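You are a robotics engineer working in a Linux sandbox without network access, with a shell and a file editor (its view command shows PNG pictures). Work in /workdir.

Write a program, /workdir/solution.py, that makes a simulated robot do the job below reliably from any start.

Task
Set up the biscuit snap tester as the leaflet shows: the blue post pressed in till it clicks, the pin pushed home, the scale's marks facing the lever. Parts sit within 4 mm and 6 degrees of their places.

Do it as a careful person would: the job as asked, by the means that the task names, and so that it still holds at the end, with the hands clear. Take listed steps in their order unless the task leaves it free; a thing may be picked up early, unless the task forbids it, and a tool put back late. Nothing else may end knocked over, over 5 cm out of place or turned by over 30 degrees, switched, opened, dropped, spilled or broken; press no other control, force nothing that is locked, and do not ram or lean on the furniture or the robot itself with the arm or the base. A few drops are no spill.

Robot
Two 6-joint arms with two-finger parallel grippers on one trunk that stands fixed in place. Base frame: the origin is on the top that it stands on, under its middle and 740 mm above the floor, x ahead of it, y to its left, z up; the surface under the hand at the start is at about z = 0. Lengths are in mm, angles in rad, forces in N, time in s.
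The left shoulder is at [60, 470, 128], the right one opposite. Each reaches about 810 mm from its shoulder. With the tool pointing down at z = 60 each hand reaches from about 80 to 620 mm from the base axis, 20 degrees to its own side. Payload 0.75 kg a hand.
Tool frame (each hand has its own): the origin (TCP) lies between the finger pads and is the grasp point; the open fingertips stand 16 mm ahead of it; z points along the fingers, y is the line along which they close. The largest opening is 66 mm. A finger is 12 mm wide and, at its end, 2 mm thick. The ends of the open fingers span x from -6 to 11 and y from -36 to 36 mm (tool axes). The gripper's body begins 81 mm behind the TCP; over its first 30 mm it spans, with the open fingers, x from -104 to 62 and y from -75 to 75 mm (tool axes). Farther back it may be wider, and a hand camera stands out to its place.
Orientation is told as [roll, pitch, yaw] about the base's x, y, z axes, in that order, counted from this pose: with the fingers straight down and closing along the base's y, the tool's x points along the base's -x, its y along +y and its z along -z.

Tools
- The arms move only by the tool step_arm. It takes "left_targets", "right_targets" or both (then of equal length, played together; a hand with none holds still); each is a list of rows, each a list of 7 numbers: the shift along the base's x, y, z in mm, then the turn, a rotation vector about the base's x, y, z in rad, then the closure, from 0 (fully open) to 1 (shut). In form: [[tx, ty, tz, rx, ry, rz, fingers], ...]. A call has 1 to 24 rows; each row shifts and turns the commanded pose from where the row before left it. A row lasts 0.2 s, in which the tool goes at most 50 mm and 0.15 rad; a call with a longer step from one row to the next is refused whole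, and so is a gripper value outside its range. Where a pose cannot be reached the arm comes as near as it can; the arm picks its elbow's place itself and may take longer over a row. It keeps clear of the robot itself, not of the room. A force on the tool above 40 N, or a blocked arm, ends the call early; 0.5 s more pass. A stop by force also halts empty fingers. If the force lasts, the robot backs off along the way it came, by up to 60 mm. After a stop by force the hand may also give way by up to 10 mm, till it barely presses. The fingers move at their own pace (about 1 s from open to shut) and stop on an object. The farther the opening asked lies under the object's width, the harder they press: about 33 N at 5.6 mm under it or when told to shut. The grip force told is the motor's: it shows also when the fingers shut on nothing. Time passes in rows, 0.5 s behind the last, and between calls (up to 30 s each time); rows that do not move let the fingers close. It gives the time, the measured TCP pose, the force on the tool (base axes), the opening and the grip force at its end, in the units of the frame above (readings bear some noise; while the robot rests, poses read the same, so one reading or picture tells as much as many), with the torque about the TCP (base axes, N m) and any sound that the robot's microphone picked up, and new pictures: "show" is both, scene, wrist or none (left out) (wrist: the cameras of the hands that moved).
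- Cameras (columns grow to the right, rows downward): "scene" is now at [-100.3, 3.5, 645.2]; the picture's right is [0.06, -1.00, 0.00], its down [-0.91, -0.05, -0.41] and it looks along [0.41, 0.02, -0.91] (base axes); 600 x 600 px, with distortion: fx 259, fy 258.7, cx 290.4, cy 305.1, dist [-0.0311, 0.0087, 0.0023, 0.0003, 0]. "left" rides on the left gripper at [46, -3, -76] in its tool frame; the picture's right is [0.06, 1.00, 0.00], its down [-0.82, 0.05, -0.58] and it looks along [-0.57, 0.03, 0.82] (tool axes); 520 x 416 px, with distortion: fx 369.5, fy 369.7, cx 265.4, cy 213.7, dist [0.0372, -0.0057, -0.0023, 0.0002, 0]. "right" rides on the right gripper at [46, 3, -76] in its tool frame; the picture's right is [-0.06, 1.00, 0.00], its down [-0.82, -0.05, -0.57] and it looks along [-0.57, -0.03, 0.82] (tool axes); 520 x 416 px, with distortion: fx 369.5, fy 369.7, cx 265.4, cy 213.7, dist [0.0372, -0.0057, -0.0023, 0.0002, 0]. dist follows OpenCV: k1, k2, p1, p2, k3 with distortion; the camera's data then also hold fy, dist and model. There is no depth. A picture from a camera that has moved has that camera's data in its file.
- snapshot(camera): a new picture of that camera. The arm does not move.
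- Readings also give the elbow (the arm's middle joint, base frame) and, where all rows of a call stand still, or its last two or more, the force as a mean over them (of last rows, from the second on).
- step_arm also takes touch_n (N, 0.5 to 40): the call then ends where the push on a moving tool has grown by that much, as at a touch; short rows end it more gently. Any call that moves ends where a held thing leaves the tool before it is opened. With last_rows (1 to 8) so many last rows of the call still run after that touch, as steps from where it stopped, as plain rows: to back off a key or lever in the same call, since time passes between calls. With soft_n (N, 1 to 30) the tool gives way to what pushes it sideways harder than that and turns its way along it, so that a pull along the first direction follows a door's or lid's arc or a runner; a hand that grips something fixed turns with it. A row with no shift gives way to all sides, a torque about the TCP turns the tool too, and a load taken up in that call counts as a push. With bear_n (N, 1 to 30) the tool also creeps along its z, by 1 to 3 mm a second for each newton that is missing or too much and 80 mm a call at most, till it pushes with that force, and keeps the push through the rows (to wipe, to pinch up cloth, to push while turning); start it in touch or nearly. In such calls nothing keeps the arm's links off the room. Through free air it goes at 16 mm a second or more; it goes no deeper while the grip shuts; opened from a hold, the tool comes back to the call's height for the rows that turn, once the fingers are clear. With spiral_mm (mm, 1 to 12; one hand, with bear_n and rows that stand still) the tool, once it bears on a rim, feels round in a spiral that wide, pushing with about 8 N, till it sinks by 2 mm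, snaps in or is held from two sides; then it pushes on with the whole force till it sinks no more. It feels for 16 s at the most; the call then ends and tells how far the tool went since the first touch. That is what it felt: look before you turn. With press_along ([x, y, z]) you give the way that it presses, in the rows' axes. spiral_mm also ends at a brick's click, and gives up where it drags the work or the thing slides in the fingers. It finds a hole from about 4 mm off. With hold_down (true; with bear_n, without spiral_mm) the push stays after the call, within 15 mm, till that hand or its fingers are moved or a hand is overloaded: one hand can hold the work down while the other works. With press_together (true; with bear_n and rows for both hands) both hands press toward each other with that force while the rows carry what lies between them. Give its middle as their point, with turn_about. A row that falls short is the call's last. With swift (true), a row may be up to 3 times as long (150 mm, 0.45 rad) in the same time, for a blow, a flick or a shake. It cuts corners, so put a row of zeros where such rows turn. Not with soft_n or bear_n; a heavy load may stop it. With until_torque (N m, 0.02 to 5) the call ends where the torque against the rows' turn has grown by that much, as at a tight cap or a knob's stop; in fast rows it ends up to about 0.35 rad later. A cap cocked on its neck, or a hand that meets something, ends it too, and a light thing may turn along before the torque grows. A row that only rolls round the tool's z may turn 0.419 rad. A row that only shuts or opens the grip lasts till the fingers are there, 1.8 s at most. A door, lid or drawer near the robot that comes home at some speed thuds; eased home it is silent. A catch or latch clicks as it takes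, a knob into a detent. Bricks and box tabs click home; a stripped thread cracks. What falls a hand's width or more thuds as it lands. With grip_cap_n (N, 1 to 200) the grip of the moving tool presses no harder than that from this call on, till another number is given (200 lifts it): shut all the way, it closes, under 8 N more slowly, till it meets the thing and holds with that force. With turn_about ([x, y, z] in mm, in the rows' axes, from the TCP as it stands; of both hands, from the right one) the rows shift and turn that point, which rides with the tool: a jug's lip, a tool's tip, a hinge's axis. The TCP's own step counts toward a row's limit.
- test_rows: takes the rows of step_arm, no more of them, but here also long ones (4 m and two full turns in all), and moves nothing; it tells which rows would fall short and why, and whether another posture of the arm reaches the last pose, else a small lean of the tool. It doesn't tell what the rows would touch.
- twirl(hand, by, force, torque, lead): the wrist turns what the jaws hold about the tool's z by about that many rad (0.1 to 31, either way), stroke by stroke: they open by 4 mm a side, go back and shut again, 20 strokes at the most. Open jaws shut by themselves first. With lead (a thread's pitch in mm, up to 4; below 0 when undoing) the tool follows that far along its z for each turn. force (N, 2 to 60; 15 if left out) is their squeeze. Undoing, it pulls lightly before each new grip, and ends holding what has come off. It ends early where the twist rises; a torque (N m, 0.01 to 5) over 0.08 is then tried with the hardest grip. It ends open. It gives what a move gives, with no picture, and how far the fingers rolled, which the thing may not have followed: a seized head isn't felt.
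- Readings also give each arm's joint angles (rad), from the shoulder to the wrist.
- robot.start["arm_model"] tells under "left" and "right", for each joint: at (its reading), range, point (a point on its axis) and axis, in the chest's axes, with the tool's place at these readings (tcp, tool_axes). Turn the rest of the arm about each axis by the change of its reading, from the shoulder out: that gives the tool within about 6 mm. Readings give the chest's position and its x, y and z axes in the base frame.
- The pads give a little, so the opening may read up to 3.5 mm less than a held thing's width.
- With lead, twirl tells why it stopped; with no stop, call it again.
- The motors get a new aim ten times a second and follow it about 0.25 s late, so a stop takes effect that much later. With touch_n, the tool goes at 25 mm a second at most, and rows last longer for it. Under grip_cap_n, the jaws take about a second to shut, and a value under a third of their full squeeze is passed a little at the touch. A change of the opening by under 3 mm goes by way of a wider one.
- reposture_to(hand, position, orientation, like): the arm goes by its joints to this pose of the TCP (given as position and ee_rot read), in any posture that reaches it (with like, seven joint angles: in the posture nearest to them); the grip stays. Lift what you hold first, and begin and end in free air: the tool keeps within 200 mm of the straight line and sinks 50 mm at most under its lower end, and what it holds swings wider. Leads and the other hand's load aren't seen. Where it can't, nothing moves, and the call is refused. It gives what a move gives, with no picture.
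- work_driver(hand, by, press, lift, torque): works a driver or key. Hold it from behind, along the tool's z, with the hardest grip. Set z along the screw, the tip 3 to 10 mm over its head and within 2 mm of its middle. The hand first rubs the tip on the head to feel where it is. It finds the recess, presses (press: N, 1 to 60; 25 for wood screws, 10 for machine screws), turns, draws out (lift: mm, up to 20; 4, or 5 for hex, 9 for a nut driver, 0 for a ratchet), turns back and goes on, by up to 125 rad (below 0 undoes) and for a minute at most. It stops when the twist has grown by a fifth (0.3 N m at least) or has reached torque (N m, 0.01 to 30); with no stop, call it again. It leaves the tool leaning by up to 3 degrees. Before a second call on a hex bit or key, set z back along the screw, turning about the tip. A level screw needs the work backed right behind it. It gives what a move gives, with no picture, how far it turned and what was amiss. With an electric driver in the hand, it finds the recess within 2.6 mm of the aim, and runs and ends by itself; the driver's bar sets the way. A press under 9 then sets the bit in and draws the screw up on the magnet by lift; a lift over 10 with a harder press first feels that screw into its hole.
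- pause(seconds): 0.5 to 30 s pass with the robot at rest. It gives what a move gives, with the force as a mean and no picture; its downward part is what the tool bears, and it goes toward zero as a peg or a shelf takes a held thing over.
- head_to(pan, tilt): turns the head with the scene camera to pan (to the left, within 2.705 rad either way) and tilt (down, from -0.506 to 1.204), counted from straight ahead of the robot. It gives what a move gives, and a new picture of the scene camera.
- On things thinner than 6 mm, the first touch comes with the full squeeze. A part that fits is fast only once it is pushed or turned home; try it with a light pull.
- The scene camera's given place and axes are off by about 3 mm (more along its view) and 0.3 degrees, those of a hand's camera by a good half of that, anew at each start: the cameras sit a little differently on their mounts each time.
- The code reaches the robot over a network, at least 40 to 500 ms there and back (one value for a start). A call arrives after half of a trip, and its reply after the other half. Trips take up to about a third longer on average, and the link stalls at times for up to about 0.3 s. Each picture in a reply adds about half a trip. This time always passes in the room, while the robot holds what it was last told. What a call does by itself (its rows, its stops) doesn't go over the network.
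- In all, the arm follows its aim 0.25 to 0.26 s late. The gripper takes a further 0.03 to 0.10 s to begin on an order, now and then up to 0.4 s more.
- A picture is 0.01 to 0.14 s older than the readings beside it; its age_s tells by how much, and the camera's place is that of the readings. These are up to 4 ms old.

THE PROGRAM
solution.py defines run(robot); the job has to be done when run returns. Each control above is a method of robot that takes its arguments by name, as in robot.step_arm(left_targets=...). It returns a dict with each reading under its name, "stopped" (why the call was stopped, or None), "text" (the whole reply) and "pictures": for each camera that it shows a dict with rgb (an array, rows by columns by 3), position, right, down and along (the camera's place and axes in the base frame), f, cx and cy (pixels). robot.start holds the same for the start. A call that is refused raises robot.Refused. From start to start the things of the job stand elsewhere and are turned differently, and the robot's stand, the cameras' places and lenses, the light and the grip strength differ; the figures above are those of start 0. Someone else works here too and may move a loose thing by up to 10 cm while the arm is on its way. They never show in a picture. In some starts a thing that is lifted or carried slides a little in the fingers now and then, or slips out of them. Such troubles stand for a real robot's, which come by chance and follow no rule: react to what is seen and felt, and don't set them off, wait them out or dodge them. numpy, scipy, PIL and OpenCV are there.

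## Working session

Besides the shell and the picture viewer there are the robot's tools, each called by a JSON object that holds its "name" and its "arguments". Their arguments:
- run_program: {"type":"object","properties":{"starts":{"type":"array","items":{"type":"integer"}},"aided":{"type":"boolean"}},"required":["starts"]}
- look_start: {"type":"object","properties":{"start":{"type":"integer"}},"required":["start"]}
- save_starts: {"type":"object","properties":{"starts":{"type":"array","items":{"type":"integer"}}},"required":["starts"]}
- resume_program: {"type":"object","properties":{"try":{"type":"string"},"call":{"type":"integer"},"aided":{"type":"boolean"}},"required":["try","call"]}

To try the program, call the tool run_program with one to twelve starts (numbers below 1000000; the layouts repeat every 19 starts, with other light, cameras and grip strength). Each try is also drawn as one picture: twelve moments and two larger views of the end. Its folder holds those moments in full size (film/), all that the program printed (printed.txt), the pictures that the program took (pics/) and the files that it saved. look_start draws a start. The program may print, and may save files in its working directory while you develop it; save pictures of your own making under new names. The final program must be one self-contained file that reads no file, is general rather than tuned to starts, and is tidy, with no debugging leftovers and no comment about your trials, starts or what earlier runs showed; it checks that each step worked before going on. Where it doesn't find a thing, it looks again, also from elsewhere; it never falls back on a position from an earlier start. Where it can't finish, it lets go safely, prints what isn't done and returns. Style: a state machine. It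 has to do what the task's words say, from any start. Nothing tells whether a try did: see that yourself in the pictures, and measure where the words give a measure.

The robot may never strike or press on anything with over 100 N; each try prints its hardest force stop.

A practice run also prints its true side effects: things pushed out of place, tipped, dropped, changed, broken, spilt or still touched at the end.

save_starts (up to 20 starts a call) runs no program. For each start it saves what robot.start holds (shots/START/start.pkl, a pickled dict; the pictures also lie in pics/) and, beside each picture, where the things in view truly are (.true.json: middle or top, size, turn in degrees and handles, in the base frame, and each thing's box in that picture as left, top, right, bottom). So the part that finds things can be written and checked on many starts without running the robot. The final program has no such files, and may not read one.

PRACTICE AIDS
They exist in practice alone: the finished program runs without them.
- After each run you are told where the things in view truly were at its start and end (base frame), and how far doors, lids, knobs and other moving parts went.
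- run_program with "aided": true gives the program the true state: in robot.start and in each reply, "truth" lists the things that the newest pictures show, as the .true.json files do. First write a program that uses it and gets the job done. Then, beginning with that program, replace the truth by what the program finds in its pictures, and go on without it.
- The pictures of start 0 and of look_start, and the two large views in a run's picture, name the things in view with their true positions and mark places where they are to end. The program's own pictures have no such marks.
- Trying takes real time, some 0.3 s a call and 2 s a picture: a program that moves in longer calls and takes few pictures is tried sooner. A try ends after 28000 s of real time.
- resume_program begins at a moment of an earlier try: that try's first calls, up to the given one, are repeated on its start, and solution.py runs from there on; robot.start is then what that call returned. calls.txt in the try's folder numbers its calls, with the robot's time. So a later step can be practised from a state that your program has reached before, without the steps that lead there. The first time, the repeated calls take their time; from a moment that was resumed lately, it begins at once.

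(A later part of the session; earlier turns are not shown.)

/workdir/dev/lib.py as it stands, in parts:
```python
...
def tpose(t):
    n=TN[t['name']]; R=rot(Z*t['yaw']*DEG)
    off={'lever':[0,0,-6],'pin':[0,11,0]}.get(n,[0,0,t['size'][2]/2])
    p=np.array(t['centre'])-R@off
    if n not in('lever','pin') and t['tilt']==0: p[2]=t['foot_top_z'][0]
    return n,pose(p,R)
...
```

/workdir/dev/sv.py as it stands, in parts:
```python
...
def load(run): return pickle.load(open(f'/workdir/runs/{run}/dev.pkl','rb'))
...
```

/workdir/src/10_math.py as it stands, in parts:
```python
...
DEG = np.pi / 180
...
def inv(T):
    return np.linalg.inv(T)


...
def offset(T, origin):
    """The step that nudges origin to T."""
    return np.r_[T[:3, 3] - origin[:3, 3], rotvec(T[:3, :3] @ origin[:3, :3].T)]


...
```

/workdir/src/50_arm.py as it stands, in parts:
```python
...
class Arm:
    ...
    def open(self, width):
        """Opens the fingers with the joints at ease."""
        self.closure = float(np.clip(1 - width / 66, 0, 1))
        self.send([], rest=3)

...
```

```bash
cd /workdir; cat src/80_job.py; cat dev/foot.py; cat dev/build.py
```

```text
# ---------------------------------------------------------------- the state machine

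class State(Enum):
    SURVEY = auto()
    CHOOSE = auto()
    CALIBRATE = auto()
    SEEK = auto()
    READ_SCALE = auto()
    APPROACH = auto()
    GRASP = auto()
    CARRY = auto()
    SET_DOWN = auto()
    FIT = auto()
    RELEASE = auto()
    CHECK = auto()
    RECOVER = auto()
    FINISH = auto()
    END = auto()


class Job:
    """Each state is a method that returns the next state."""

    PADS = pose((PAD_X, 0, 8))
    PLACES = np.array(list(product((110, 300, 490), range(-480, 481, 240), [0])))  # where the hands look for lost things
    MOST_TRIES, MOST_UPSETS = 9, 20

    def __init__(self, robot):
        self.robot, self.world = robot, World()
        self.arms = [Arm(robot, self.world, side) for side in ("left", "right")]
        self.planner = Planner(self.world, self.arms)
        self.done, self.step, self.arm, self.move, self.origin = [], STEPS[0], self.arms[0], None, None
        self.places = sorted(self.PLACES, key=lambda place: norm(place - self.PLACES.mean(0)))
        self.surveyed = self.scale_read = False
        self.tries = self.upsets = 0

    def run(self, state=State.SURVEY):
        while state is not State.END:
            try:
                state = getattr(self, state.name.lower())()
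            except (Stopped, self.robot.Refused):
                self.upsets += 1
                state = State.RECOVER if self.upsets <= self.MOST_UPSETS else State.FINISH

    @property
    def part(self):
        return self.step.part

    def use(self, arm):
        """Gives one arm the table, and parks the other."""
        self.arm = self.arms[arm is self.arms[0]]
        self.arm.park()
        self.arm = arm

    def view(self, point, distance, lean=-10, unlike=()):
        """Picks the nearer arm that can look at a point, and returns its pose for that; None if neither can."""
        for arm in sorted(self.arms, key=lambda arm: norm(arm.chain.shoulder - point) - 150 * (arm is self.arm)):
            tool = viewpoint(arm, point, distance, lean, unlike)
            if tool is not None:
                self.use(arm)
                return tool
        return None

    def lose(self, name):
        """Starts a search for a thing, outward from where it was last."""
        last = self.world.middle(name) * (1, 1, 0)
        self.places = [last] + sorted(self.PLACES, key=lambda place: norm(place - last))
        self.world.missing.add(name)
        self.surveyed, self.scale_read = False, self.scale_read and name != "scale"
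        return State.SEEK

    def search(self, sight):
        search = Search(sight)
        for name in THINGS:
            if name in self.world.missing:
                search.find(name)

    def rise(self, tool):
        """How far a tool must go up from around the part till its fingertips are over it."""
        top = carry(self.world.pose(self.part), SHAPES[kind_of(self.part)].point)[:, 2].max()
        return max(top - lowest(tool, hand_balls(66)), 0)

    def lookout(self, tool):
        """The tool raised and drawn back, so that the camera has the whole part in view."""
        tool = raised(tool, self.rise(tool) + 28)
        camera = carry(tool, self.world.pose(self.arm.camera, self.arm.side)[:3, 3])
        middle = self.world.middle(self.part)
        if self.part == "lever":
            middle = np.r_[tool[:2, 3], middle[2]]
        ray, back = tool[:3, :3] @ rot(-22 * DEG * Y) @ Z, unit(np.cross(Z, tool[:3, 1]))
        aimed = camera + ray * (middle[2] - camera[2]) / ray[2]
        return pose(back * np.clip((middle - aimed) @ back, 0, 110)) @ tool

    def opening(self, tool):
        """As wide an opening around the part as the things beside it allow."""
        width = self.move.hold.width
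        room = self.world.room(tool, hand_balls(width + 4), [self.part], 12.0)
        return min(width + 2 * np.clip(room + 1, 3.5, 10), 66)

    def holding(self):
        return max(self.move.hold.width - 5, 1.5) < self.arm.width < self.move.hold.width + 2.5

    def put_back(self):
        self.move.spot = self.origin
        return State.CARRY

    def survey(self):
        """Looks over the table with the head, the arms out of the way."""
        for self.arm in self.arms:
            self.arm.park()
        for pan in (0, 0.5, -0.5):
            if self.world.missing:
                self.search(overview(self.robot, self.world, pan, 1.0))
        self.surveyed = True
        return State.CHOOSE

    def choose(self):
        """Plans the next move of the first part that is not yet in its place."""
        step = next((step for step in STEPS if step.part not in self.done), None)
        if step is None:
            return State.FINISH
        if step is not self.step:
            self.step, self.tries = step, 0
        if self.world.missing - {"leaflet"} and self.places:
            return State.SEEK
        if not (self.world.known(self.part) and self.world.known(step.host)) or self.tries >= self.MOST_TRIES:
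            return State.FINISH
        if self.part == "scale" and not self.scale_read:
            return State.READ_SCALE
        self.move = self.planner.plan(step)
        if self.move is None:
            self.tries += 4
            return self.lose(self.part)
        self.use(self.move.arm)
        return State.APPROACH if self.arm.calibrated else State.CALIBRATE

    def calibrate(self):
        """Learns the camera's mount from the fingers, and the errors of the joints from a large thing."""
        arm, world, ways, good = self.arm, self.world, [], 0
        for name, lean in product(("base", "holder"), (-15, 10, 0)):
            tool = viewpoint(arm, world.pose(name)[:3, 3], 290, lean, ways) if world.known(name) and good < 2 else None
            if tool is None:
                continue
            ways.append(tool[:3, 0])
            arm.travel(tool, margin=35)
            sight = glance(arm)
            found = match(sight.picture, fingers(66), world.pose(arm.side, arm.camera), spread(2, 0.2))
            if found.score > 0.6:
                sight.trust(arm.side, found)
            good += sight.see(name, least=0.75)
        arm.calibrated = good > 0
        if arm.calibrated:
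            return State.CHOOSE
        self.tries += 3
        world.missing.add("base")
        return State.SURVEY if self.tries < self.MOST_TRIES else State.FINISH

    def seek(self):
        """Looks for what is missing with a hand's camera, at one more place."""
        tool = self.view(self.places[0], 280, -15)
        if tool is not None:
            if not self.arm.calibrated:
                return State.CALIBRATE
            self.arm.travel(tool)
            self.search(glance(self.arm))
        self.places.pop(0)
        return State.SURVEY if self.world.missing - {"leaflet"} and not self.surveyed else State.CHOOSE

    def read_scale(self):
        """Finds out which side of the scale bears the marks."""
        world, T = self.world, self.world.pose("scale")
        tool = self.view(world.middle("scale"), 220, 5, [T[:3, 0], -T[:3, 0]] + [self.arm.pose[:3, 0]] * self.tries)
        if tool is None:
            return State.FINISH
        if not self.arm.calibrated:
            return State.CALIBRATE
        self.arm.travel(tool)
        self.tries += 1
        sight = glance(self.arm)
        if not sight.see("scale", 4 * SHOVE):
            return self.lose("scale")
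        band = sight.sees_band()
        self.scale_read = band is not None
        if self.scale_read and band != (world.pose(self.arm.camera, "scale")[1, 3] < 0):
            world.local["scale"] = world.local["scale"] @ turn(np.pi * Z)
        return State.CHOOSE

    def approach(self):
        """Looks at the part and its neighbours from close by, and plans again with what shows."""
        arm, world, cradle = self.arm, self.world, self.world.parent[self.part]
        self.tries += 1
        for _ in range(2):
            arm.travel(self.lookout(world.pose(self.part) @ self.move.hold.T))
            sight = glance(arm)
            in_place = cradle not in CRADLES or sight.see(cradle, SHOVE, least=0.6)
            if not sight.see(self.part, spread((8, 8, 0.3), (0.3, 0.3, 12)), least=0.6):
                return self.lose(self.part if in_place or self.tries > 2 else cradle)
            for name in set(world.things([self.part, cradle])) & set(THINGS) - set(self.done):
                if norm(world.middle(name) - world.middle(self.part)) < 90 + SHAPES[kind_of(name)].radius:
                    sight.see(name, least=0.75)
            before, self.move = self.move.hold.T, self.planner.plan(self.step, arm)
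            if self.move is None or self.move.arm is not arm:
                return State.CHOOSE
            if norm(offset(self.move.hold.T, before)[3:]) < 25 * DEG:
                break
        return State.GRASP

    def grasp(self):
        """Lowers the fingers around the part, centres them by sight, shuts them and lifts."""
        arm, world, hold = self.arm, self.world, self.move.hold
        tool = world.pose(self.part) @ hold.T
        above, opening = raised(tool, self.rise(tool) + 10), self.opening(tool)
        arm.closure = 1 - opening / 66
        arm.glide(raised(above, 6))
        arm.trim(self.PADS, above @ self.PADS, (3, 1.5, 5, 2, 3, 2), tries=3)
        arm.glide(raised(tool, 5), pace=0.5)
        if glance(arm).see(self.part, SHOVE, least=0.45):
            arm.trim(self.PADS, world.pose(self.part) @ hold.T @ self.PADS, (0.9, 0.6, 0.8, 1.0, 2.0, 1.2))
            arm.shut(12 if self.part == "biscuit" else 200)
            if self.holding():
                engaged = self.part == "pin" and world.parent["pin"] == "pivot"
                arm.load, self.origin = self.part, world.pose(self.part)
                world.attach(self.part, arm.side)
                world.loosen(self.part, spread((0.5, 0.7, 0.4), (1.2, 1.0, 1.5)))
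                if engaged:
                    return State.FIT
                arm.glide(raised(arm.pose, 22), pace=0.4)
                return State.CARRY
            arm.open(opening)
        arm.glide(above)
        arm.closure = 0.0
        return State.CHOOSE

    def carry(self):
        """Takes the part to just before its seat or spot, and looks how it lies in the fingers."""
        arm, world, fitting, final = self.arm, self.world, Fitting(self.arm, self.step), self.move.spot is None
        place, hold = fitting.seat if final else self.move.spot, self.move.hold
        costs = self.planner.costs(self.part, [place], [hold], fine=final)[0, self.arms.index(arm), :, 0]
        twin = KINDS[kind_of(self.part)].twins[costs.argmin()]
        world.local[self.part], self.origin, hold.T = world.local[self.part] @ twin.T, self.origin @ twin.T, twin @ hold.T
        arm.travel((fitting.before(self.step.depth + 22) if final else raised(place, 22)) @ inv(arm.held))
        if not self.holding():
            return State.RECOVER
        if not final:
            glance(arm).see(self.part, SLIP, least=0.45)
            return State.SET_DOWN
        if fitting.look():
            return State.FIT
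        self.lose("base")
        return self.put_back()

    def set_down(self):
        """Lowers the part onto its spot till it sinks no more."""
        arm, spot = self.arm, self.move.spot
        arm.trim(arm.held, raised(spot, 5), (2, 2, 2, 1.2, 1.2, 3), 4)
        for _ in range(5):
            height = self.world.pose(self.part)[2, 3] - spot[2, 3]
            arm.press(arm.held, raised(spot, min(height - 2, 1)), -0.3 * Z)
            if height < 2.5 and self.world.pose(self.part)[2, 3] - spot[2, 3] > height - 1:
                break
        return State.RELEASE

    def fit(self):
        fitting = Fitting(self.arm, self.step)
        if fitting.run():
            return State.RELEASE
        fitting.back_out()
        return self.put_back()

    def release(self):
        """Lets go and draws the hand back to where it sees the part."""
        arm = self.arm
        arm.ease()
        self.world.attach(self.part, None)
        arm.load = None
        arm.open(min(self.opening(arm.pose), self.move.hold.width + 14))
        tool = arm.pose
        arm.glide(raised(tool, self.rise(tool) + 12), pace=0.5)
        arm.closure = 0.0
        arm.travel(self.lookout(tool))
        return State.CHECK

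    def check(self):
        """Looks whether the part stayed where it was put."""
        world, step, spot, sight = self.world, self.step, self.move.spot, glance(self.arm)
        if spot is not None:
            world.stand(self.part, pose(offset(world.pose(self.part), spot)[:3] * (1, 1, 0)) @ spot, 2, 4)
            return State.CHOOSE if sight.see(self.part, SHOVE, least=0.6) else self.lose(self.part)
        world.put(self.part, step.host, pose(step.seat), spread(0.5, 0.7))
        see_tester(sight, step)
        if not sight.see(self.part, spread(3, 3), least=0.5):
            return self.lose(self.part)
        error = Fitting(self.arm, step).error()
        if norm(error[:3]) < 2.8 and norm(error[3:]) < 4.5 * DEG:
            self.done.append(self.part)
        return State.CHOOSE

    def recover(self):
        """After a stop or a lost grip: gets the hand free, then goes on from what it still holds."""
        arm, part = self.arm, self.arm.load
        arm.send([], rest=3)
        if part and self.holding():
            fitting = Fitting(arm, self.step)
            if norm(fitting.error()[:3]) < self.step.depth + 7:
                fitting.back_out()
            arm.glide(raised(arm.pose, 20), pace=0.4)
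            self.tries += 1
            return State.CARRY if self.tries % 3 else self.put_back()
        if part:
            self.world.attach(part, None)
            arm.load = None
        arm.open(arm.width + 10)
        arm.glide(raised(arm.pose, max(120 - lowest(arm.pose, arm.balls()), 20)), pace=0.5)
        arm.closure = 0.0
        return self.lose(self.part)

    def finish(self):
        """Lets go of any load on what lies under it, parks the arms and tells what is left."""
        for arm in self.arms:
            with suppress(Stopped, self.robot.Refused):
                if arm.load:
                    arm.send([arm.solve(raised(arm.pose, -lowest(arm.pose, arm.balls())))], pace=0.2, touch_n=12)
            with suppress(Stopped, self.robot.Refused):
                arm.load = None
                arm.open(arm.width + 10)
                arm.park()
        left = [step.part for step in STEPS if step.part not in self.done]
        print("Not done: " + ", ".join(left) if left else "The tester is set up.")
        return State.END


def run(robot):
    Job(robot).run()

# ======== dev footer
import pickle, time, traceback, sys
np.set_printoptions(precision=1,suppress=True,linewidth=200)
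TN={'tester base':'base','guide post':'guide','biscuit support':'support','crumb cup':'cup','scale plate':'scale','finger biscuit':'biscuit','lever arm':'lever','pivot pin':'pin','weight carrier':'carrier','large weight':'large','medium weight':'medium','small weight':'small','pivot post':'pivot','leaflet':'leaflet','lever holder':'holder','biscuit rest':'rest'}
def tpose(t):
    n=TN[t['name']]; R=rot(Z*t['yaw']*DEG)
    off={'lever':[0,0,-6],'pin':[0,11,0]}.get(n,[0,0,t['size'][2]/2])
    p=np.array(t['centre'])-R@off
    if n not in('lever','pin') and t['tilt']==0: p[2]=t['foot_top_z'][0]
    return n,pose(p,R)
class DEV: log=None; n=0; clock=0; pics=[]; sees=[]; moves=[]; job=None; truth=None; states=[]; replies=[]
def L(*a): print('%4d %5.0f'%(DEV.n,DEV.clock),*a,file=DEV.log); DEV.log.flush()
def dd(e): return np.r_[e[:3],e[3:]/DEG]
class Spy:
    def __init__(s,r): s.r=r; s.start=r.start; s.Refused=r.Refused; s.keep(r.start)
    def keep(s,r):
        r2=dict(r); r2['pictures']={}
        for c,p in (r.get('pictures') or {}).items():
            p['no']=len(DEV.pics); q=dict(p); q['rgb']=cv2.imencode('.jpg',np.asarray(p['rgb'])[...,2::-1],[cv2.IMWRITE_JPEG_QUALITY,97,cv2.IMWRITE_JPEG_SAMPLING_FACTOR,cv2.IMWRITE_JPEG_SAMPLING_FACTOR_444])[1]; q['call']=DEV.n; q['cam']=c; q['truth']=r.get('truth'); DEV.pics.append(q)
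            DEV.truth=r.get('truth')
    def __getattr__(s,k):
        def f(**kw):
            r=getattr(s.r,k)(**kw); DEV.n+=1; DEV.clock=r.get('clock',DEV.clock); s.keep(r)
            extra={a:b for a,b in r.items() if a not in s.start and 'mean force' not in a and 'allow a turn' not in a and 'hardest' not in a and a!='truth'}
            odd=[l for l in r['text'].split('\n') if l.split(':')[0] not in r]
            if extra or odd or r['stopped']: L('  !!',k,r['stopped'],extra,odd)
            return r
        return f
def wrap(cls,name):
    def deco(g):
        f=getattr(cls,name); setattr(cls,name,lambda s,*a,**k: g(f,s,*a,**k))
    return deco
@wrap(Sight,'__init__')
def _(f,s,world,camera,data,*a,**k): f(s,world,camera,data,*a,**k); s.no=data['no']
@wrap(Sight,'find')
def _(f,s,name,slack=0):
    prior=s.world.pose(name,s.camera); t=time.process_time(); keep=[]; g=globals()['match']
    def spy(*a,**k): keep.append(a); return g(*a,**k)
    globals()['match']=spy
    try: m=f(s,name,slack)
    finally: globals()['match']=g
    R=np.kron(np.eye(2),prior[:3,:3].T); kinds={id(v):k for k,v in SHAPES.items()}
    DEV.sees.append(dict(no=s.no,name=name,prior=prior,cov=keep[0][3],T=m.T,score=m.score,parent=s.world.parent[name],screens=[(kinds.get(id(a),round(2*a.solids[0].low[1])),b,c) for a,b,c in keep[0][4]]))
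    L('   see#%d p%d'%(len(DEV.sees)-1,s.no),name,'wide' if np.ndim(slack) else '','sc %.2f sur %.0f len %.0f'%(m.score,m.surprise,m.length),dd(R@offset(m.T,prior)),'%.1fs'%(time.process_time()-t)); return m
@wrap(Search,'find')
def _(f,s,name):
    t=time.process_time(); r=f(s,name); T=s.world.pose(name)
    L('   search p%d'%s.sight.no,name,r,'%.2f'%s.merit,T[:3,3] if r else '','up %.2f'%T[2,2],'%.1fs'%(time.process_time()-t)); return r
@wrap(Sight,'sees_band')
def _(f,s): r=f(s); L('   band',r); return r
@wrap(Arm,'trim')
def _(f,s,tip,goal,tol,*a,**k):
    n=DEV.n; R=np.kron(np.eye(2),goal[:3,:3].T); e0=dd(R@offset(s.pose@tip,goal)); r=f(s,tip,goal,tol,*a,**k)
    L('  trim %d calls %.1f'%(DEV.n-n,r),e0,'->',dd(R@offset(s.pose@tip,goal))); return r
@wrap(Arm,'follow')
def _(f,s,path,pace=1.0,free=True,**k):
    q0,o0,e0=s.q,s.order,s.edges.copy(); f(s,path,pace,free,**k)
    DEV.moves.append(dict(n=DEV.n,side=s.side,q0=q0,o0=o0,edges=e0,path=np.array(path),q=s.q,o=s.order,free=free,load=s.load,force=s.reply.get(s.side+'_mean force')))
    j=DEV.job
    if not free: L('  push',(path[-1]-q0)*1e3,'miss',(s.q-path[-1])*1e3,'F',s.reply.get(s.side+'_mean force'),'at',dd(Fitting(s,j.step).error()) if s.load and j.move.spot is None else s.pose[:3,3])
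@wrap(Arm,'shut')
def _(f,s,*a): f(s,*a); L('  shut',s.width,s.reply[s.side+'_gripper_force'])
@wrap(Arm,'open')
def _(f,s,w,*a): f(s,w,*a); L('  open %.1f'%w,s.width)
def hook(st):
    @wrap(Job,st.name.lower())
    def _(f,s):
        L(st.name,s.step.part if s.step else '',s.arm.side if s.arm else '')
        r=s.robot; s.robot=None
        for a in s.arms: a.robot=None; a.reply={k:v for k,v in a.reply.items() if k!='pictures'}
        if st.name in('CHOOSE','FIT','FINISH','GRASP','RECOVER','CHECK'): DEV.states.append((DEV.n,st.name,dump(s)))
        s.robot=r
        for a in s.arms: a.robot=r
        out=f(s)
        if st.name in('CHOOSE','APPROACH') and s.move and out.name in('APPROACH','GRASP'):
            T=s.world.pose(s.part)@s.move.hold.T; L('  plan',s.part,s.move.arm.side,'w',s.move.hold.width,'lean %.0f cost %.1f'%(np.arctan2(-T[2,0],-T[2,2])/DEG,s.move.cost),T[:3,3],'spot',None if s.move.spot is None else s.move.spot[:3,3])
        if st.name=='CALIBRATE': L('  cal',np.array([offset(s.world.local[n],l)[3:]@a for n,l,a in zip(s.arm.nodes,s.arm.chain.links,Chain.AXES)])/DEG,offset(s.world.local[s.arm.nodes[0]],s.arm.chain.links[0])[:3])
        if st.name=='CHECK' and s.move.spot is None: L('  seat',dd(offset(s.world.pose(s.part,s.step.host),pose(s.step.seat))))
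        return out
def dump(j):
    w=dict(j.world.__dict__); w['cov']=w['cov'].astype(np.float64)[np.triu_indices(len(w['cov']))]
    d={k:v for k,v in j.__dict__.items() if k not in('robot','world','arms','planner','step','move','arm')}
    return pickle.dumps(dict(world=w,job=d,arms=[{k:v for k,v in a.__dict__.items() if k not in('robot','world','chain')} for a in j.arms],step=STEPS.index(j.step) if j.step else None,arm=j.arms.index(j.arm) if j.arm else None,move=j.move and (j.move.hold.T,j.move.hold.width,j.move.spot,j.move.cost)))
def restore(j,b):
    d=pickle.loads(b); n=6*len(d['world']['rows']); c=np.zeros((n,n)); c[np.triu_indices(n)]=d['world']['cov']; d['world']['cov']=c+np.triu(c,1).T
    j.world.__dict__.update(d['world']); j.__dict__.update(d['job'])
    for a,x in zip(j.arms,d['arms']): a.__dict__.update(x)
    j.step=None if d['step'] is None else STEPS[d['step']]; j.arm=None if d['arm'] is None else j.arms[d['arm']]
    j.move=d['move'] and Move(j.arm,Hold(d['move'][0],d['move'][1],0),*d['move'][2:])
def truth_survey(s):
    for a in s.arms: a.park()
    r=s.robot.head_to(pan=0,tilt=1.0); rng=np.random.default_rng(DEV.n); sup=[n for n in('support 1','support 2') if n not in s.done]
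    for t in r['truth']:
        if t['name'] not in TN: continue
        n,W=tpose(t)
        if n=='support':
            if t['foot_top_z'][0]>3 or not sup: continue
            n=sup.pop(0)
        if n in s.done or (n=='base' and s.world.known('base')): continue
        s.world.stand(n,nudge(W,rng.standard_normal(6)*[2,2,0,0,0,(.5 if n in('base','lever','holder','leaflet') else 4)*DEG]),3,1 if n in('base','lever','holder') else 5)
    s.surveyed=s.scale_read=True; s.places=[]
    return State.CHOOSE
if OPT.get('truth'): Job.survey=truth_survey
for _st in State:
    if _st is not State.END: hook(_st)
def run(robot):
    DEV.log=open('log.txt','w'); t0=time.time()
    try:
        j=DEV.job=Job(Spy(robot))
        if 'state' in OPT:
            import base64,zlib
            restore(j,zlib.decompress(base64.b64decode(OPT['state']))); DEV.n=OPT['n']; j.run(State[OPT['name']])
        else: j.run()
    except Exception: traceback.print_exc(file=sys.stdout); L(traceback.format_exc())
    finally:
        pickle.dump(dict(pics=DEV.pics,sees=DEV.sees,moves=DEV.moves),open('dev.pkl','wb')); pickle.dump(DEV.states,open('states.pkl','wb'))
        print('calls',DEV.n,'pics',len(DEV.pics),'sim',DEV.clock,'cpu %.0f real %.0f'%(time.process_time(),time.time()-t0))
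"""build.py [final] [truth] [resume=RUN:CALL] -> solution.py"""
import glob,sys,pickle,base64,zlib
s=''.join(open(f).read() for f in sorted(glob.glob('/workdir/src/*.py')))
if 'final' not in sys.argv:
    opt={a:True for a in sys.argv[1:] if '=' not in a}
    for a in sys.argv:
        if a.startswith('resume='):
            run,call=a[7:].split(':'); n,name,b=[x for x in pickle.load(open(glob.glob(f'/workdir/runs/{run}/states.pkl')[0],'rb')) if x[0]==int(call)][0]
            opt.update(n=n,name=name,state=base64.b64encode(zlib.compress(b)).decode())
    s+='\nOPT=%r\n'%opt+open('/workdir/dev/foot.py').read()
    for a in sys.argv:
        if a.startswith('extra='): s+=open(a[6:]).read()
compile(s,'solution.py','exec'); open('/workdir/solution.py','w').write(s); print(len(s.split('\n')),'lines')
```

```bash
cd /workdir; cat dev/lp; cat dev/sv.py; ls runs | tail -12; grep -n "pin" runs/011_start8/log.txt | grep -v "see#" | head -20
```

```text
#!/bin/bash
# short log: no joint columns
/workdir/dev/lg "$@" | sed -E 's/push \[[^]]*\] miss \[[^]]*\] F \[[^]]*\] at/push/; s/ sur / s/; s/ len / l/; s/ sc / /; s/see#/#/; s/ calls / c /'
"""sv.py RUN see# see# ... -> pics/m.png"""
from lib import *
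def load(run): return pickle.load(open(f'/workdir/runs/{run}/dev.pkl','rb'))
def getpic(D,no):
    p=dict(D['pics'][no]); p['rgb']=cv2.imdecode(p['rgb'],1)[...,::-1]; return p
def scr(s): return [(SHAPES[a] if isinstance(a,str) else fingers(a),b,c) for a,b,c in s['screens']]
if __name__=='__main__':
    ims=[];lab=[];sc=1.2;crop=None
    for a in sys.argv[1:]:
        if 'start' in a: D=load(a); continue
        if a[0]=='z': sc=float(a[1:]); crop=(620,500); continue
        if a[0]=='p': p=getpic(D,int(a[1:])); ims.append(draw(p['rgb'],[],sc=1.2,rot180=p['cam']!='scene')); lab.append(a); continue
        s=D['sees'][int(a)]; p=getpic(D,s['no']); pic=Picture(p); sh=SHAPES[kind_of(s['name'])]
        m=Match(pic,sh,s['T'],s['T'],spread(.001,.001),scr(s),(.7,))
        ims.append(draw(p['rgb'],[m],sc=sc,crop=crop,rot180=p['cam']!='scene')); lab.append('%s %s %.2f'%(a,s['name'],s['score']))
    sheet(ims,3 if len(ims)!=4 else 2,labels=lab)
009_start8
009_start9
010_start2
011_start11
011_start12
011_start2
011_start3
011_start4
011_start8
012_start11
012_start2
012_start3
421: 283   636   plan pin right w 18 lean 5 cost 4.5 [ 388.2 -299.9   45.5] spot [140.  -70.    8.9]
422: 283   636 APPROACH pin right
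428: 285   649   plan pin right w 18 lean 4 cost 4.6 [ 389.5 -301.6   46. ] spot [140.  -70.    8.9]
429: 285   649 GRASP pin right
435: 292   666 CARRY pin right
438: 294   671 SET_DOWN pin right
442: 299   679 RELEASE pin right
444: 303   684 CHECK pin right
447: 304   685 CHOOSE pin right
448: 305   692   plan pin left w 18 lean 4 cost 1.4 [141.  -60.2  21.7] spot None
449: 305   692 APPROACH pin left
453: 308   699   plan pin left w 18 lean 4 cost 1.4 [141.1 -60.3  21.8] spot None
454: 308   699 GRASP pin left
460: 315   713 CARRY pin left
466: 317   719 FIT pin left
480: 335   751 RECOVER pin left
485: 339   757 CARRY pin left
490: 341   762 SET_DOWN pin left
498: 345   768 RELEASE pin left
504: 349   773 CHECK pin left
```

```bash
cd /workdir; cat dev/fake.py; cat dev/ed.py; cat dev/su.py
```

```text
"""smoke test with a kinematic fake robot (match returns its prior)"""
import json,os,sys,pickle
src=open('/workdir/solution.py').read(); os.makedirs('/tmp/fk',exist_ok=True); os.chdir('/tmp/fk'); exec(compile(src,'/workdir/solution.py','exec'))
S=int(sys.argv[1])
class Fake:
    class Refused(Exception): pass
    def __init__(s):
        s.start=pickle.load(open(f'/workdir/shots/{S}/start.pkl','rb')); s.r=dict(s.start); s.r['text']='clock: 0'; s.t=0
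        s.truth=json.load(open(f'/workdir/shots/{S}/pics/000_scene.true.json'))['things']
        s.ch={h:Chain((60,y,128)) for h,y in(('left',470),('right',-470))}
        s.cmd={h:pose(s.start[h+'_position'],Rotation.from_euler('xyz',s.start[h+'_ee_rot']).as_matrix()@DOWN) for h in s.ch}; s.q={h:s.ch[h].joints(s.cmd[h]) for h in s.ch}
    def head_to(s,**k): return dict(s.r,pictures={'scene':dict(s.start['pictures']['scene'])},truth=s.truth)
    def step_arm(s,show=None,**k):
        s.r=dict(s.r,pictures={})
        for h in s.ch:
            for row in k.get(h+'_targets',[]):
                assert norm(row[:3])<=50 and norm(row[3:6])<=.15 and 0<=row[6]<=1,row
                json.dumps(row); s.cmd[h]=nudge(s.cmd[h],np.array(row[:6])); q=s.ch[h].joints(s.cmd[h]); s.q[h]=np.clip(s.q[h],q-Arm.PLAY,q+Arm.PLAY); s.r['clock']+=.2
                T=s.ch[h].tool(s.q[h]); s.r[h+'_position']=T[:3,3].round(1).tolist(); s.r[h+'_ee_rot']=Rotation.from_matrix(T[:3,:3]@DOWN).as_euler('xyz').round(3).tolist()
                s.r[h+'_joint angles']=np.insert(s.q[h]*np.where([1,0,0,1,0,1],-1 if h=='left' else 1,1),2,0).round(3).tolist(); s.r[h+'_width']=66*(1-row[6]) if row[6]<1 else DEV.job.move.hold.width-1
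                if show: s.r['pictures']={h:dict(s.start['pictures'][h])}
        s.r['clock']+=.7; return dict(s.r,heard='snap') if DEV.job.arm.load=='pivot' else s.r
class M:
    def __init__(s,picture,shape,prior,cov,screens=(),**k):
        s.T=prior; s.outline=Outline(picture,shape,prior,screens); s.length=s.outline.length; s.share=s.outline.share; s.score=s.merit=.95; s.surprise=0; s.information=np.linalg.inv(spread(.2,.2)); s.pull=np.zeros(6)
match=M
run(Fake())
def sub(f,a,b,n=1):
    f='/workdir/'+f if '/' in f else __import__('glob').glob('/workdir/src/%s*'%f)[0]
    s=open(f).read(); assert a in s,(f,a); open(f,'w').write(s.replace(a,b) if n==0 else s.replace(a,b,n))
def between(f,a,b,new):
    f='/workdir/'+f if '/' in f else __import__('glob').glob('/workdir/src/%s*'%f)[0]
    s=open(f).read(); i=s.index(a); j=s.index(b,i+1) if b else len(s); open(f,'w').write(s[:i]+new+s[j:])
"""su.py PREFIX: one line per run: per part calls in FIT, pushes, seat error"""
import glob,sys,re
for d in sorted(glob.glob(f'/workdir/runs/{sys.argv[1]}*'),key=lambda d:(d.split('_')[0],int(re.findall(r'start(\d+)',d)[0]))):
    out=[];t0=None
    for l in open(d+'/log.txt'):
        w=l.split()
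        if len(w)<3 or not w[0].isdigit(): continue
        if w[2].isupper() and len(w[2])>2:
            if t0 is not None: out.append('%s:%d'%(nm,int(w[0])-t0)); t0=None
            if w[2]=='FIT': t0=int(w[0]); nm=w[3][:3]
            if w[2] not in('FIT','CHOOSE','APPROACH','GRASP','CARRY','RELEASE','CHECK','CALIBRATE','READ_SCALE'): out.append(w[2][:5]+'@'+w[0])
        if w[2]=='seat':
            v=[abs(float(x)) for x in re.findall(r'-?\d+\.\d*',l[l.index('['):])]
            if max(v[:3])>1.2 or max(v[3:6])>2: out.append('(%.1fmm %.1fd)'%(max(v[:3]),max(v[3:6])))
        if w[2]=='!!': out.append('!'+(re.findall(r"'heard': '(\w+)",l) or re.findall(r'at (\d+ N)',l) or [' '.join(w[4:9])])[0]+'@'+w[0])
    print(d.split('/')[-1][4:].replace('start',''),' '.join(o for k,o in enumerate(out) if not(k and o[:4]==out[k-1][:4] and '@' in o))[:420])
```

```bash
cd /workdir; sed -n 460,481p runs/011_start8/log.txt | cut -c1-220; cd dev; python3 sv.py 011_start8 243 248 250
```

```text
 315   713 CARRY pin left
 317   719    see#243 p68 base  sc 0.62 sur 33 len 698 [-0.7  1.   1.7  2.2  0.5  0.4] 0.3s
 317   719    see#244 p68 base wide sc 0.73 sur 10 len 497 [-4.7 12.   0.6  0.1  0.   0.1] 1.0s
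 317   719    see#245 p68 pivot  sc 0.33 sur 14 len 678 [ 2.3  0.2 -0.1 -0.3  0.6  0.2] 0.1s
 317   719    see#246 p68 lever  sc 0.35 sur 2 len 55 [-0.7  0.3 -0.9 -0.3 -0.4  0. ] 0.1s
 317   719    see#247 p68 pin  sc 0.91 sur 1 len 320 [-0.  -0.3  0.3 -1.1  0.  -0.1] 0.1s
 317   719 FIT pin left
 321   726   trim 4 calls 1.8 [  3.9 -25.5  -2.7  -2.   -0.7   0.1] -> [-1.8 -3.6 -0.1 -0.5  2.4  0.5]
 322   727    see#248 p69 base  sc 0.70 sur 33 len 765 [ 4.2 -2.8  0.7  0.2 -0.7 -0.2] 0.3s
 322   727    see#249 p69 base wide sc 0.70 sur 2 len 769 [ 4.4 -2.8  0.4  0.  -0.4 -0. ] 1.5s
 322   727    see#250 p69 pivot  sc 0.69 sur 37 len 455 [-0.3 -0.1 -3.5  0.9  0.1 -0.7] 0.1s
 322   727    see#251 p69 lever  sc 0.73 sur 27 len 98 [-1.4 -0.8 -1.8 -0.3 -1.3  0.5] 0.1s
 322   727    see#252 p69 pin  sc 0.91 sur 0 len 320 [ 0.  -0.2  0.2 -0.1 -0.   0.1] 0.1s
 330   740   trim 8 calls 2.7 [-5.7 -6.6  1.9 -0.8  2.8  0.5] -> [-1.4 -2.9  0.7  0.2  2.   0.3]
 331   742   push [-24.2  31.8 -60.3 -12.5  56.2 -12.8] miss [22.4 -5.3  4.8 -1.6 -0.9  3.5] F [8.89, 30.76, -1.02] at [ -1.4 -38.4   2.4   0.6   0.2   0.4]
 332   744   push [-31.3  12.8 -18.2   4.2   4.9 -14. ] miss [24.6 -1.4 -3.6 -4.1  9.8  7.3] F [10.77, 28.29, 1.13] at [ -1.5 -34.1   2.7   0.6  -0.2   0.2]
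 333   747   push [-32.4   8.3  -8.7   6.5  -6.  -16.5] miss [24.2 -3.   1.8 -4.5 -1.1  9.4] F [8.45, 31.26, 0.84] at [ -2.3 -29.2   2.4   0.7   0.2   0.2]
 334   749   !! step_arm None {'heard': 'pop'} []
 334   749   push [-32.8  11.  -15.9   7.2   5.7 -19.7] miss [-11.9  -0.4 -10.1  -8.5   6.3   7.7] F [6.64, 24.71, -0.97] at [ 6.8 -4.6  4.7  1.   0.2 -1.8]
 335   751   !! step_arm stopped in row 7 (left hand): the force on the tool passed its limit at 40 N (the readings are from after the stop); the commanded pose is now the measured one {'stops so far': '1, the hardest at
 335   751 RECOVER pin left
 336   752   !! step_arm None {'stops so far': '1, the hardest at 40 N'} []
```

View /workdir/pics/m.png

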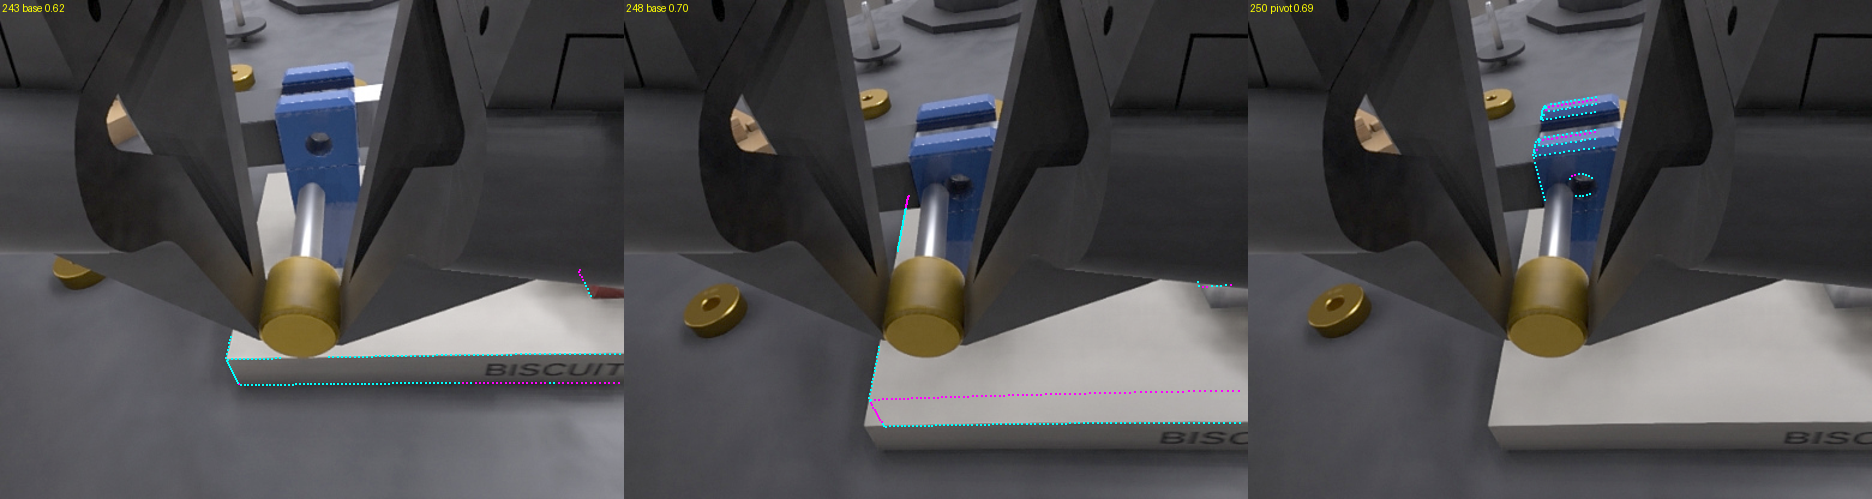

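```bash
cd /workdir; cat > /tmp/a.py <<'E'
import glob,re,numpy as np
for d in sorted(glob.glob('/workdir/runs/011*')):
    st=None;out=[]
    for l in open(d+'/log.txt'):
        w=l.split()
        if len(w)<3: continue
        if w[2] in('CARRY','CHECK'): st=(w[2],w[3],w[-1]); continue
        if st and w[2].startswith('see#') and w[4]=='base' and w[5]!='wide':
            if st[0]=='CARRY': out.append('%s/%s %s s%s'%(st[1][:3],st[2][0],w[6],w[8]))
            st=None
    print(d[-8:],' | '.join(out[:16]))
E
python3 /tmp/a.py; grep -n -A8 "CALIBRATE" runs/011_start8/log.txt | cut -c1-150 | head -30
cat > /tmp/b.py <<'E'
import pickle,numpy as np
np.set_printoptions(precision=1,suppress=True,linewidth=200)
D=pickle.load(open('/workdir/runs/011_start8/dev.pkl','rb'))
for m in D['moves']:
    if 305<=m['n']<=335: print(m['n'],m['side'][0],(m['o']-m['q'])*1e3,m['force'])
E
python3 /tmp/b.py
```

```text
_start11 cup/l 0.98 s0 | sup/l 0.97 s1 | sup/l 0.97 s1 | sup/l 0.98 s1 | gui/l 0.99 s1 | piv/l 0.94 s0 | bis/l 0.64 s2 | lev/r 0.92 s0 | pin/r 0.69 s2
_start12 cup/l 0.96 s0 | sup/l 0.98 s0 | sup/l 0.93 s0 | gui/l 0.98 s0 | piv/l 0.98 s0 | bis/l 0.00 s0 | lev/r 0.93 s1 | pin/r 0.74 s13 | sca/l 0.98 s0 | car/r 0.00 s0 | lar/l 1.00 s0 | med/r 0.99 s0 | med/r 0.90 s0
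1_start2 cup/l 0.97 s1 | sup/l 0.93 s0 | sup/l 0.96 s1 | gui/l 0.99 s0 | piv/l 0.98 s0 | bis/l 0.98 s0
1_start3 cup/l 0.98 s0 | sup/l 0.98 s1 | sup/l 0.96 s0 | gui/l 0.98 s0 | piv/l 0.98 s0 | bis/l 0.00 s0 | lev/r 0.92 s1 | pin/r 0.70 s20
1_start4 cup/l 0.98 s0 | sup/l 0.98 s1 | sup/l 0.98 s1 | gui/l 0.97 s0 | piv/l 0.98 s0 | bis/l 0.99 s0 | lev/r 1.00 s0 | pin/r 0.65 s0
1_start8 cup/l 0.98 s1 | sup/l 0.98 s1 | sup/l 0.68 s0 | gui/l 0.99 s0 | piv/l 0.97 s0 | bis/l 0.92 s0 | lev/r 0.98 s1 | lev/r 0.99 s1 | pin/l 0.62 s33 | pin/l 0.35 s8
17:   3     8 CALIBRATE cup left
18-   5    26    see#0 p4 base  sc 0.84 sur 1 len 1974 [ 2.6 -7.3 -3.8 -0.9 -1.7  3.4] 4.1s
19-   7    36    see#1 p5 base  sc 0.91 sur 1 len 1965 [-0.2  1.1  0.6  0.2  0.5 -0. ] 0.5s
20-   7    36   cal [-0.2 -0.4  0.   0.3 -1.3  3.2] [-1.   1.7 -1.1]
21-   7    36 CHOOSE cup left
22-   7    36   plan cup left w 38 lean 5 cost 0.6 [ 55.1 249.8  35.5] spot None
23-   7    36 APPROACH cup left
24-   9    42    see#2 p6 cup  sc 0.95 sur 2 len 1123 [ 2.5 -2.6 -1.5 -0.1 -0.6  0.6] 1.5s
25-   9    42   plan cup left w 38 lean 5 cost 0.6 [ 56.5 249.2  35.5] spot None
--
313: 207   471 CALIBRATE lever right
314- 209   476    see#158 p47 base  sc 0.73 sur 1 len 1298 [-5.3 -2.4  0.  -0.9  3.3  2. ] 3.5s
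315- 211   485    see#159 p48 base  sc 0.84 sur 1 len 1285 [ -3.9 -10.5   6.1  -2.2   3.1   2.1] 3.7s
316- 213   495    see#160 p49 base  sc 0.96 sur 1 len 955 [-1.7  0.6 -0.4  0.1  0.5 -0.1] 0.5s
317- 213   495   cal [-1.4 -0.1 -0.2  3.8  0.7  0.6] [2.8 0.4 0.5]
318- 213   495 CHOOSE lever right
319- 213   495   plan lever right w 12 lean 5 cost 0.0 [ 480.  -314.6   48.6] spot None
320- 213   495 APPROACH lever right
321- 215   502    see#161 p50 holder  sc 0.76 sur 3 len 916 [-1.2 -0.6  1.4  0.1 -1.1 -0.3] 2.2s
305 r [ -0.4 -19.2  33.6 -13.8 -29.   -0.2] [5.6, -0.11, 2.85]
307 l [ -0.7   1.4  12.5   4.6 -17.5  -7.7] [-0.05, -2.34, 3.39]
309 l [ -4.2   2.7  -0.5   4.5 -18.9  -5.3] [-1.56, 12.56, -0.32]
310 l [ -2.3   1.1   6.4   1.6 -21.   -4. ] [-1.62, 11.54, -0.23]
311 l [  0.2   5.3  14.9  -0.1 -23.6  -4.2] [0.17, -3.03, 3.25]
313 l [ -2.3   5.    7.1   4.5 -23.4 -10. ] [-1.47, 9.4, 0.77]
315 l [ -2.  -39.4   1.    2.8 -11.6  -2.8] [-0.1, 1.59, -5.76]
316 l [  2.2   0.2  10.9  -0.3 -30.2   3.6] [-7.73, 9.63, -1.09]
318 l [ -8.5  -0.8  20.2  -2.7 -33.7  -5.2] [-0.19, 3.97, 2.06]
319 l [-14.  -17.3  17.7   0.9 -33.   -4.5] [1.59, 3.57, -0.09]
320 l [-19.1 -17.3  18.1  -8.6 -27.3   0.1] [1.83, 6.13, -1.55]
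321 l [-24.4 -17.1  18.  -14.9 -28.1   5.1] [3.49, 7.01, -1.09]
323 l [-33.  -16.   29.9 -31.7 -28.4  11.2] [12.96, -0.85, 2.88]
324 l [-43.  -17.3  30.4 -41.5 -33.3  15.4] [13.43, 3.48, 2.13]
325 l [-54.8 -17.   19.4 -45.3 -27.5  15.2] [11.02, 10.31, -0.09]
326 l [-65.1 -17.4  20.4 -52.1 -27.8  12.8] [14.99, 10.21, 0.65]
327 l [-74.8 -17.1  20.7 -53.4 -27.8  12.7] [13.85, 13.49, -0.28]
328 l [-83.5 -17.7  20.6 -45.6 -27.6  12. ] [16.73, 11.61, 1.19]
329 l [-91.  -16.9  19.6 -43.3 -27.4  12.8] [15.79, 14.37, -0.14]
330 l [-98.1 -16.8  21.6 -39.4 -36.1  13.4] [10.24, 22.62, -2.2]
331 l [-120.5    4.5    6.1  -45.2  -24.1    6.7] [8.89, 30.76, -1.02]
332 l [-122.7    0.5   14.5  -35.   -34.8    2.9] [10.77, 28.29, 1.13]
333 l [-122.3    2.2    9.1  -34.6  -35.6    0.9] [8.45, 31.26, 0.84]
334 l [-86.2  -0.4  21.  -30.6 -31.3   2.5] [6.64, 24.71, -0.97]
```

```bash
cd /workdir; cat > /tmp/a.py <<'E'
import sys; sys.path.insert(0,'/workdir/dev')
from lib import *
import json
for S in range(19):
    th=json.load(open(f'/workdir/shots/{S}/pics/000_scene.true.json'))['things']
    P={}
    for t in th:
        try: n,T=tpose(t); P[n]=T
        except Exception as e: pass
    if 'lever' in P and 'holder' in P: 
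        o=offset(inv(P['holder'])@P['lever'],np.eye(4)); print(S,o[:3].round(1),(o[5]/DEG).round(1),(inv(P['holder'])@P['pin'])[:3,3].round(1) if 'pin' in P else '',end=' | ')
E
python3 /tmp/a.py; echo; grep -h -A7 "GRASP pin" runs/011*/log.txt | grep shut; grep -h -A7 "GRASP lever" runs/011*/log.txt | grep shut;  for s in 3 12 4 11; do grep -h -A6 "CARRY pin" runs/011_start$s/log.txt | grep -E "base|pivot" | head -3 | cut -c1-110; done; grep -n "def tpose" -A8 dev/lib.py
```

```text
1 [ 3.3 34.9 43. ] 0.0 [-65.2 -41.3  34. ] | 3 [ 3.8 34.2 43. ] 0.0 [-64.9 -42.3  34. ] | 5 [ 2.6 34.3 43. ] -0.0 [-65.  -42.6  34. ] | 6 [ 2.8 34.9 43. ] 0.0 [-65.7 -41.6  34. ] | 8 [ 3.9 35.3 43. ] 0.0 [-64.9 -41.3  34. ] | 10 [ 2.9 35.4 43. ] 0.0 [-65.6 -41.8  34. ] | 14 [ 4.2 34.9 43. ] -0.0 [-65.1 -41.7  34. ] | 15 [ 3.6 35.  43. ] 0.0 [-66.  -41.7  34. ] | 17 [ 3.6 35.9 43. ] -0.0 [-64.5 -41.9  34. ] | 
 417   870   shut 16.7 29.2
 263   636   shut 16.5 33.1
 267   600   shut 16.4 32.7
 241   595   shut 16.3 31.2
 291   665   shut 16.3 33.1
 314   711   shut 16.2 33.4
 386   803   shut 11.7 29.7
 228   566   shut 11.4 32.7
 299   754   shut 11.7 20.1
 236   542   shut 11.3 32.9
 212   530   shut 11.7 30.7
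 226   523   shut 11.4 33.2
 263   600   shut 11.6 32.8
 271   611    see#189 p58 base  sc 0.70 sur 20 len 545 [-3.8  4.3 -0.6  1.6  0.3  0.5] 0.4s
 271   611    see#190 p58 base wide sc 0.71 sur 13 len 542 [-4.3  5.4 -2.8  1.   0.2  0.5] 0.8s
 271   611    see#191 p58 pivot  sc 0.88 sur 5 len 672 [-1.8  2.3  0.9 -0.3  0.2 -0.2] 0.1s
 267   647    see#186 p55 base  sc 0.74 sur 13 len 673 [-2.6  2.7 -0.2  1.4  0.2  0.3] 0.4s
 267   647    see#187 p55 base wide sc 0.71 sur 9 len 668 [-3.   3.5 -2.1  0.9  0.2  0.3] 0.8s
 267   647    see#188 p55 pivot  sc 0.71 sur 10 len 683 [ 1.2  0.5 -0.8 -1.3 -0.3 -0.3] 0.1s
 244   603    see#183 p55 base  sc 0.65 sur 0 len 664 [ 0.4  0.3  0.3  0.2 -0.2 -0.1] 0.4s
 244   603    see#184 p55 base wide sc 0.60 sur 3 len 667 [-0.5  0.6 -0.2  0.6 -0.4 -0.7] 1.8s
 244   603    see#185 p55 pivot  sc 0.76 sur 21 len 628 [ 0.6  0.5  1.5 -0.3  2.4 -0.3] 0.1s
 420   877    see#280 p77 base  sc 0.69 sur 2 len 903 [-0.3  1.6 -0.4 -0.2  0.  -0. ] 0.5s
 420   877    see#281 p77 base wide sc 0.69 sur 1 len 891 [-0.3  1.4  0.1 -0.2 -0.3 -0.2] 2.4s
 420   877    see#282 p77 pivot  sc 0.56 sur 1 len 569 [-0.3  0.1 -0.   0.1 -0.2  0.1] 0.1s
7:def tpose(t):
8-    n=TN[t['name']]; R=rot(Z*t['yaw']*DEG)
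9-    off={'lever':[0,0,-6],'pin':[0,11,0]}.get(n,[0,0,t['size'][2]/2])
10-    p=np.array(t['centre'])-R@off
11-    if n not in('lever','pin') and t['tilt']==0: p[2]=t['foot_top_z'][0]
12-    return n,pose(p,R)
13-def campose(p):
14-    R=np.array([p['right'],p['down'],p['along']]).T; u,_,v=np.linalg.svd(R)
15-    return pose(p['position'],u@v)
```

```bash
cd /workdir/dev; python3 sv.py z2.2 011_start3 189 191 011_start12 188 011_start4 183 185 011_start11 282
```

```text
(no output)
```

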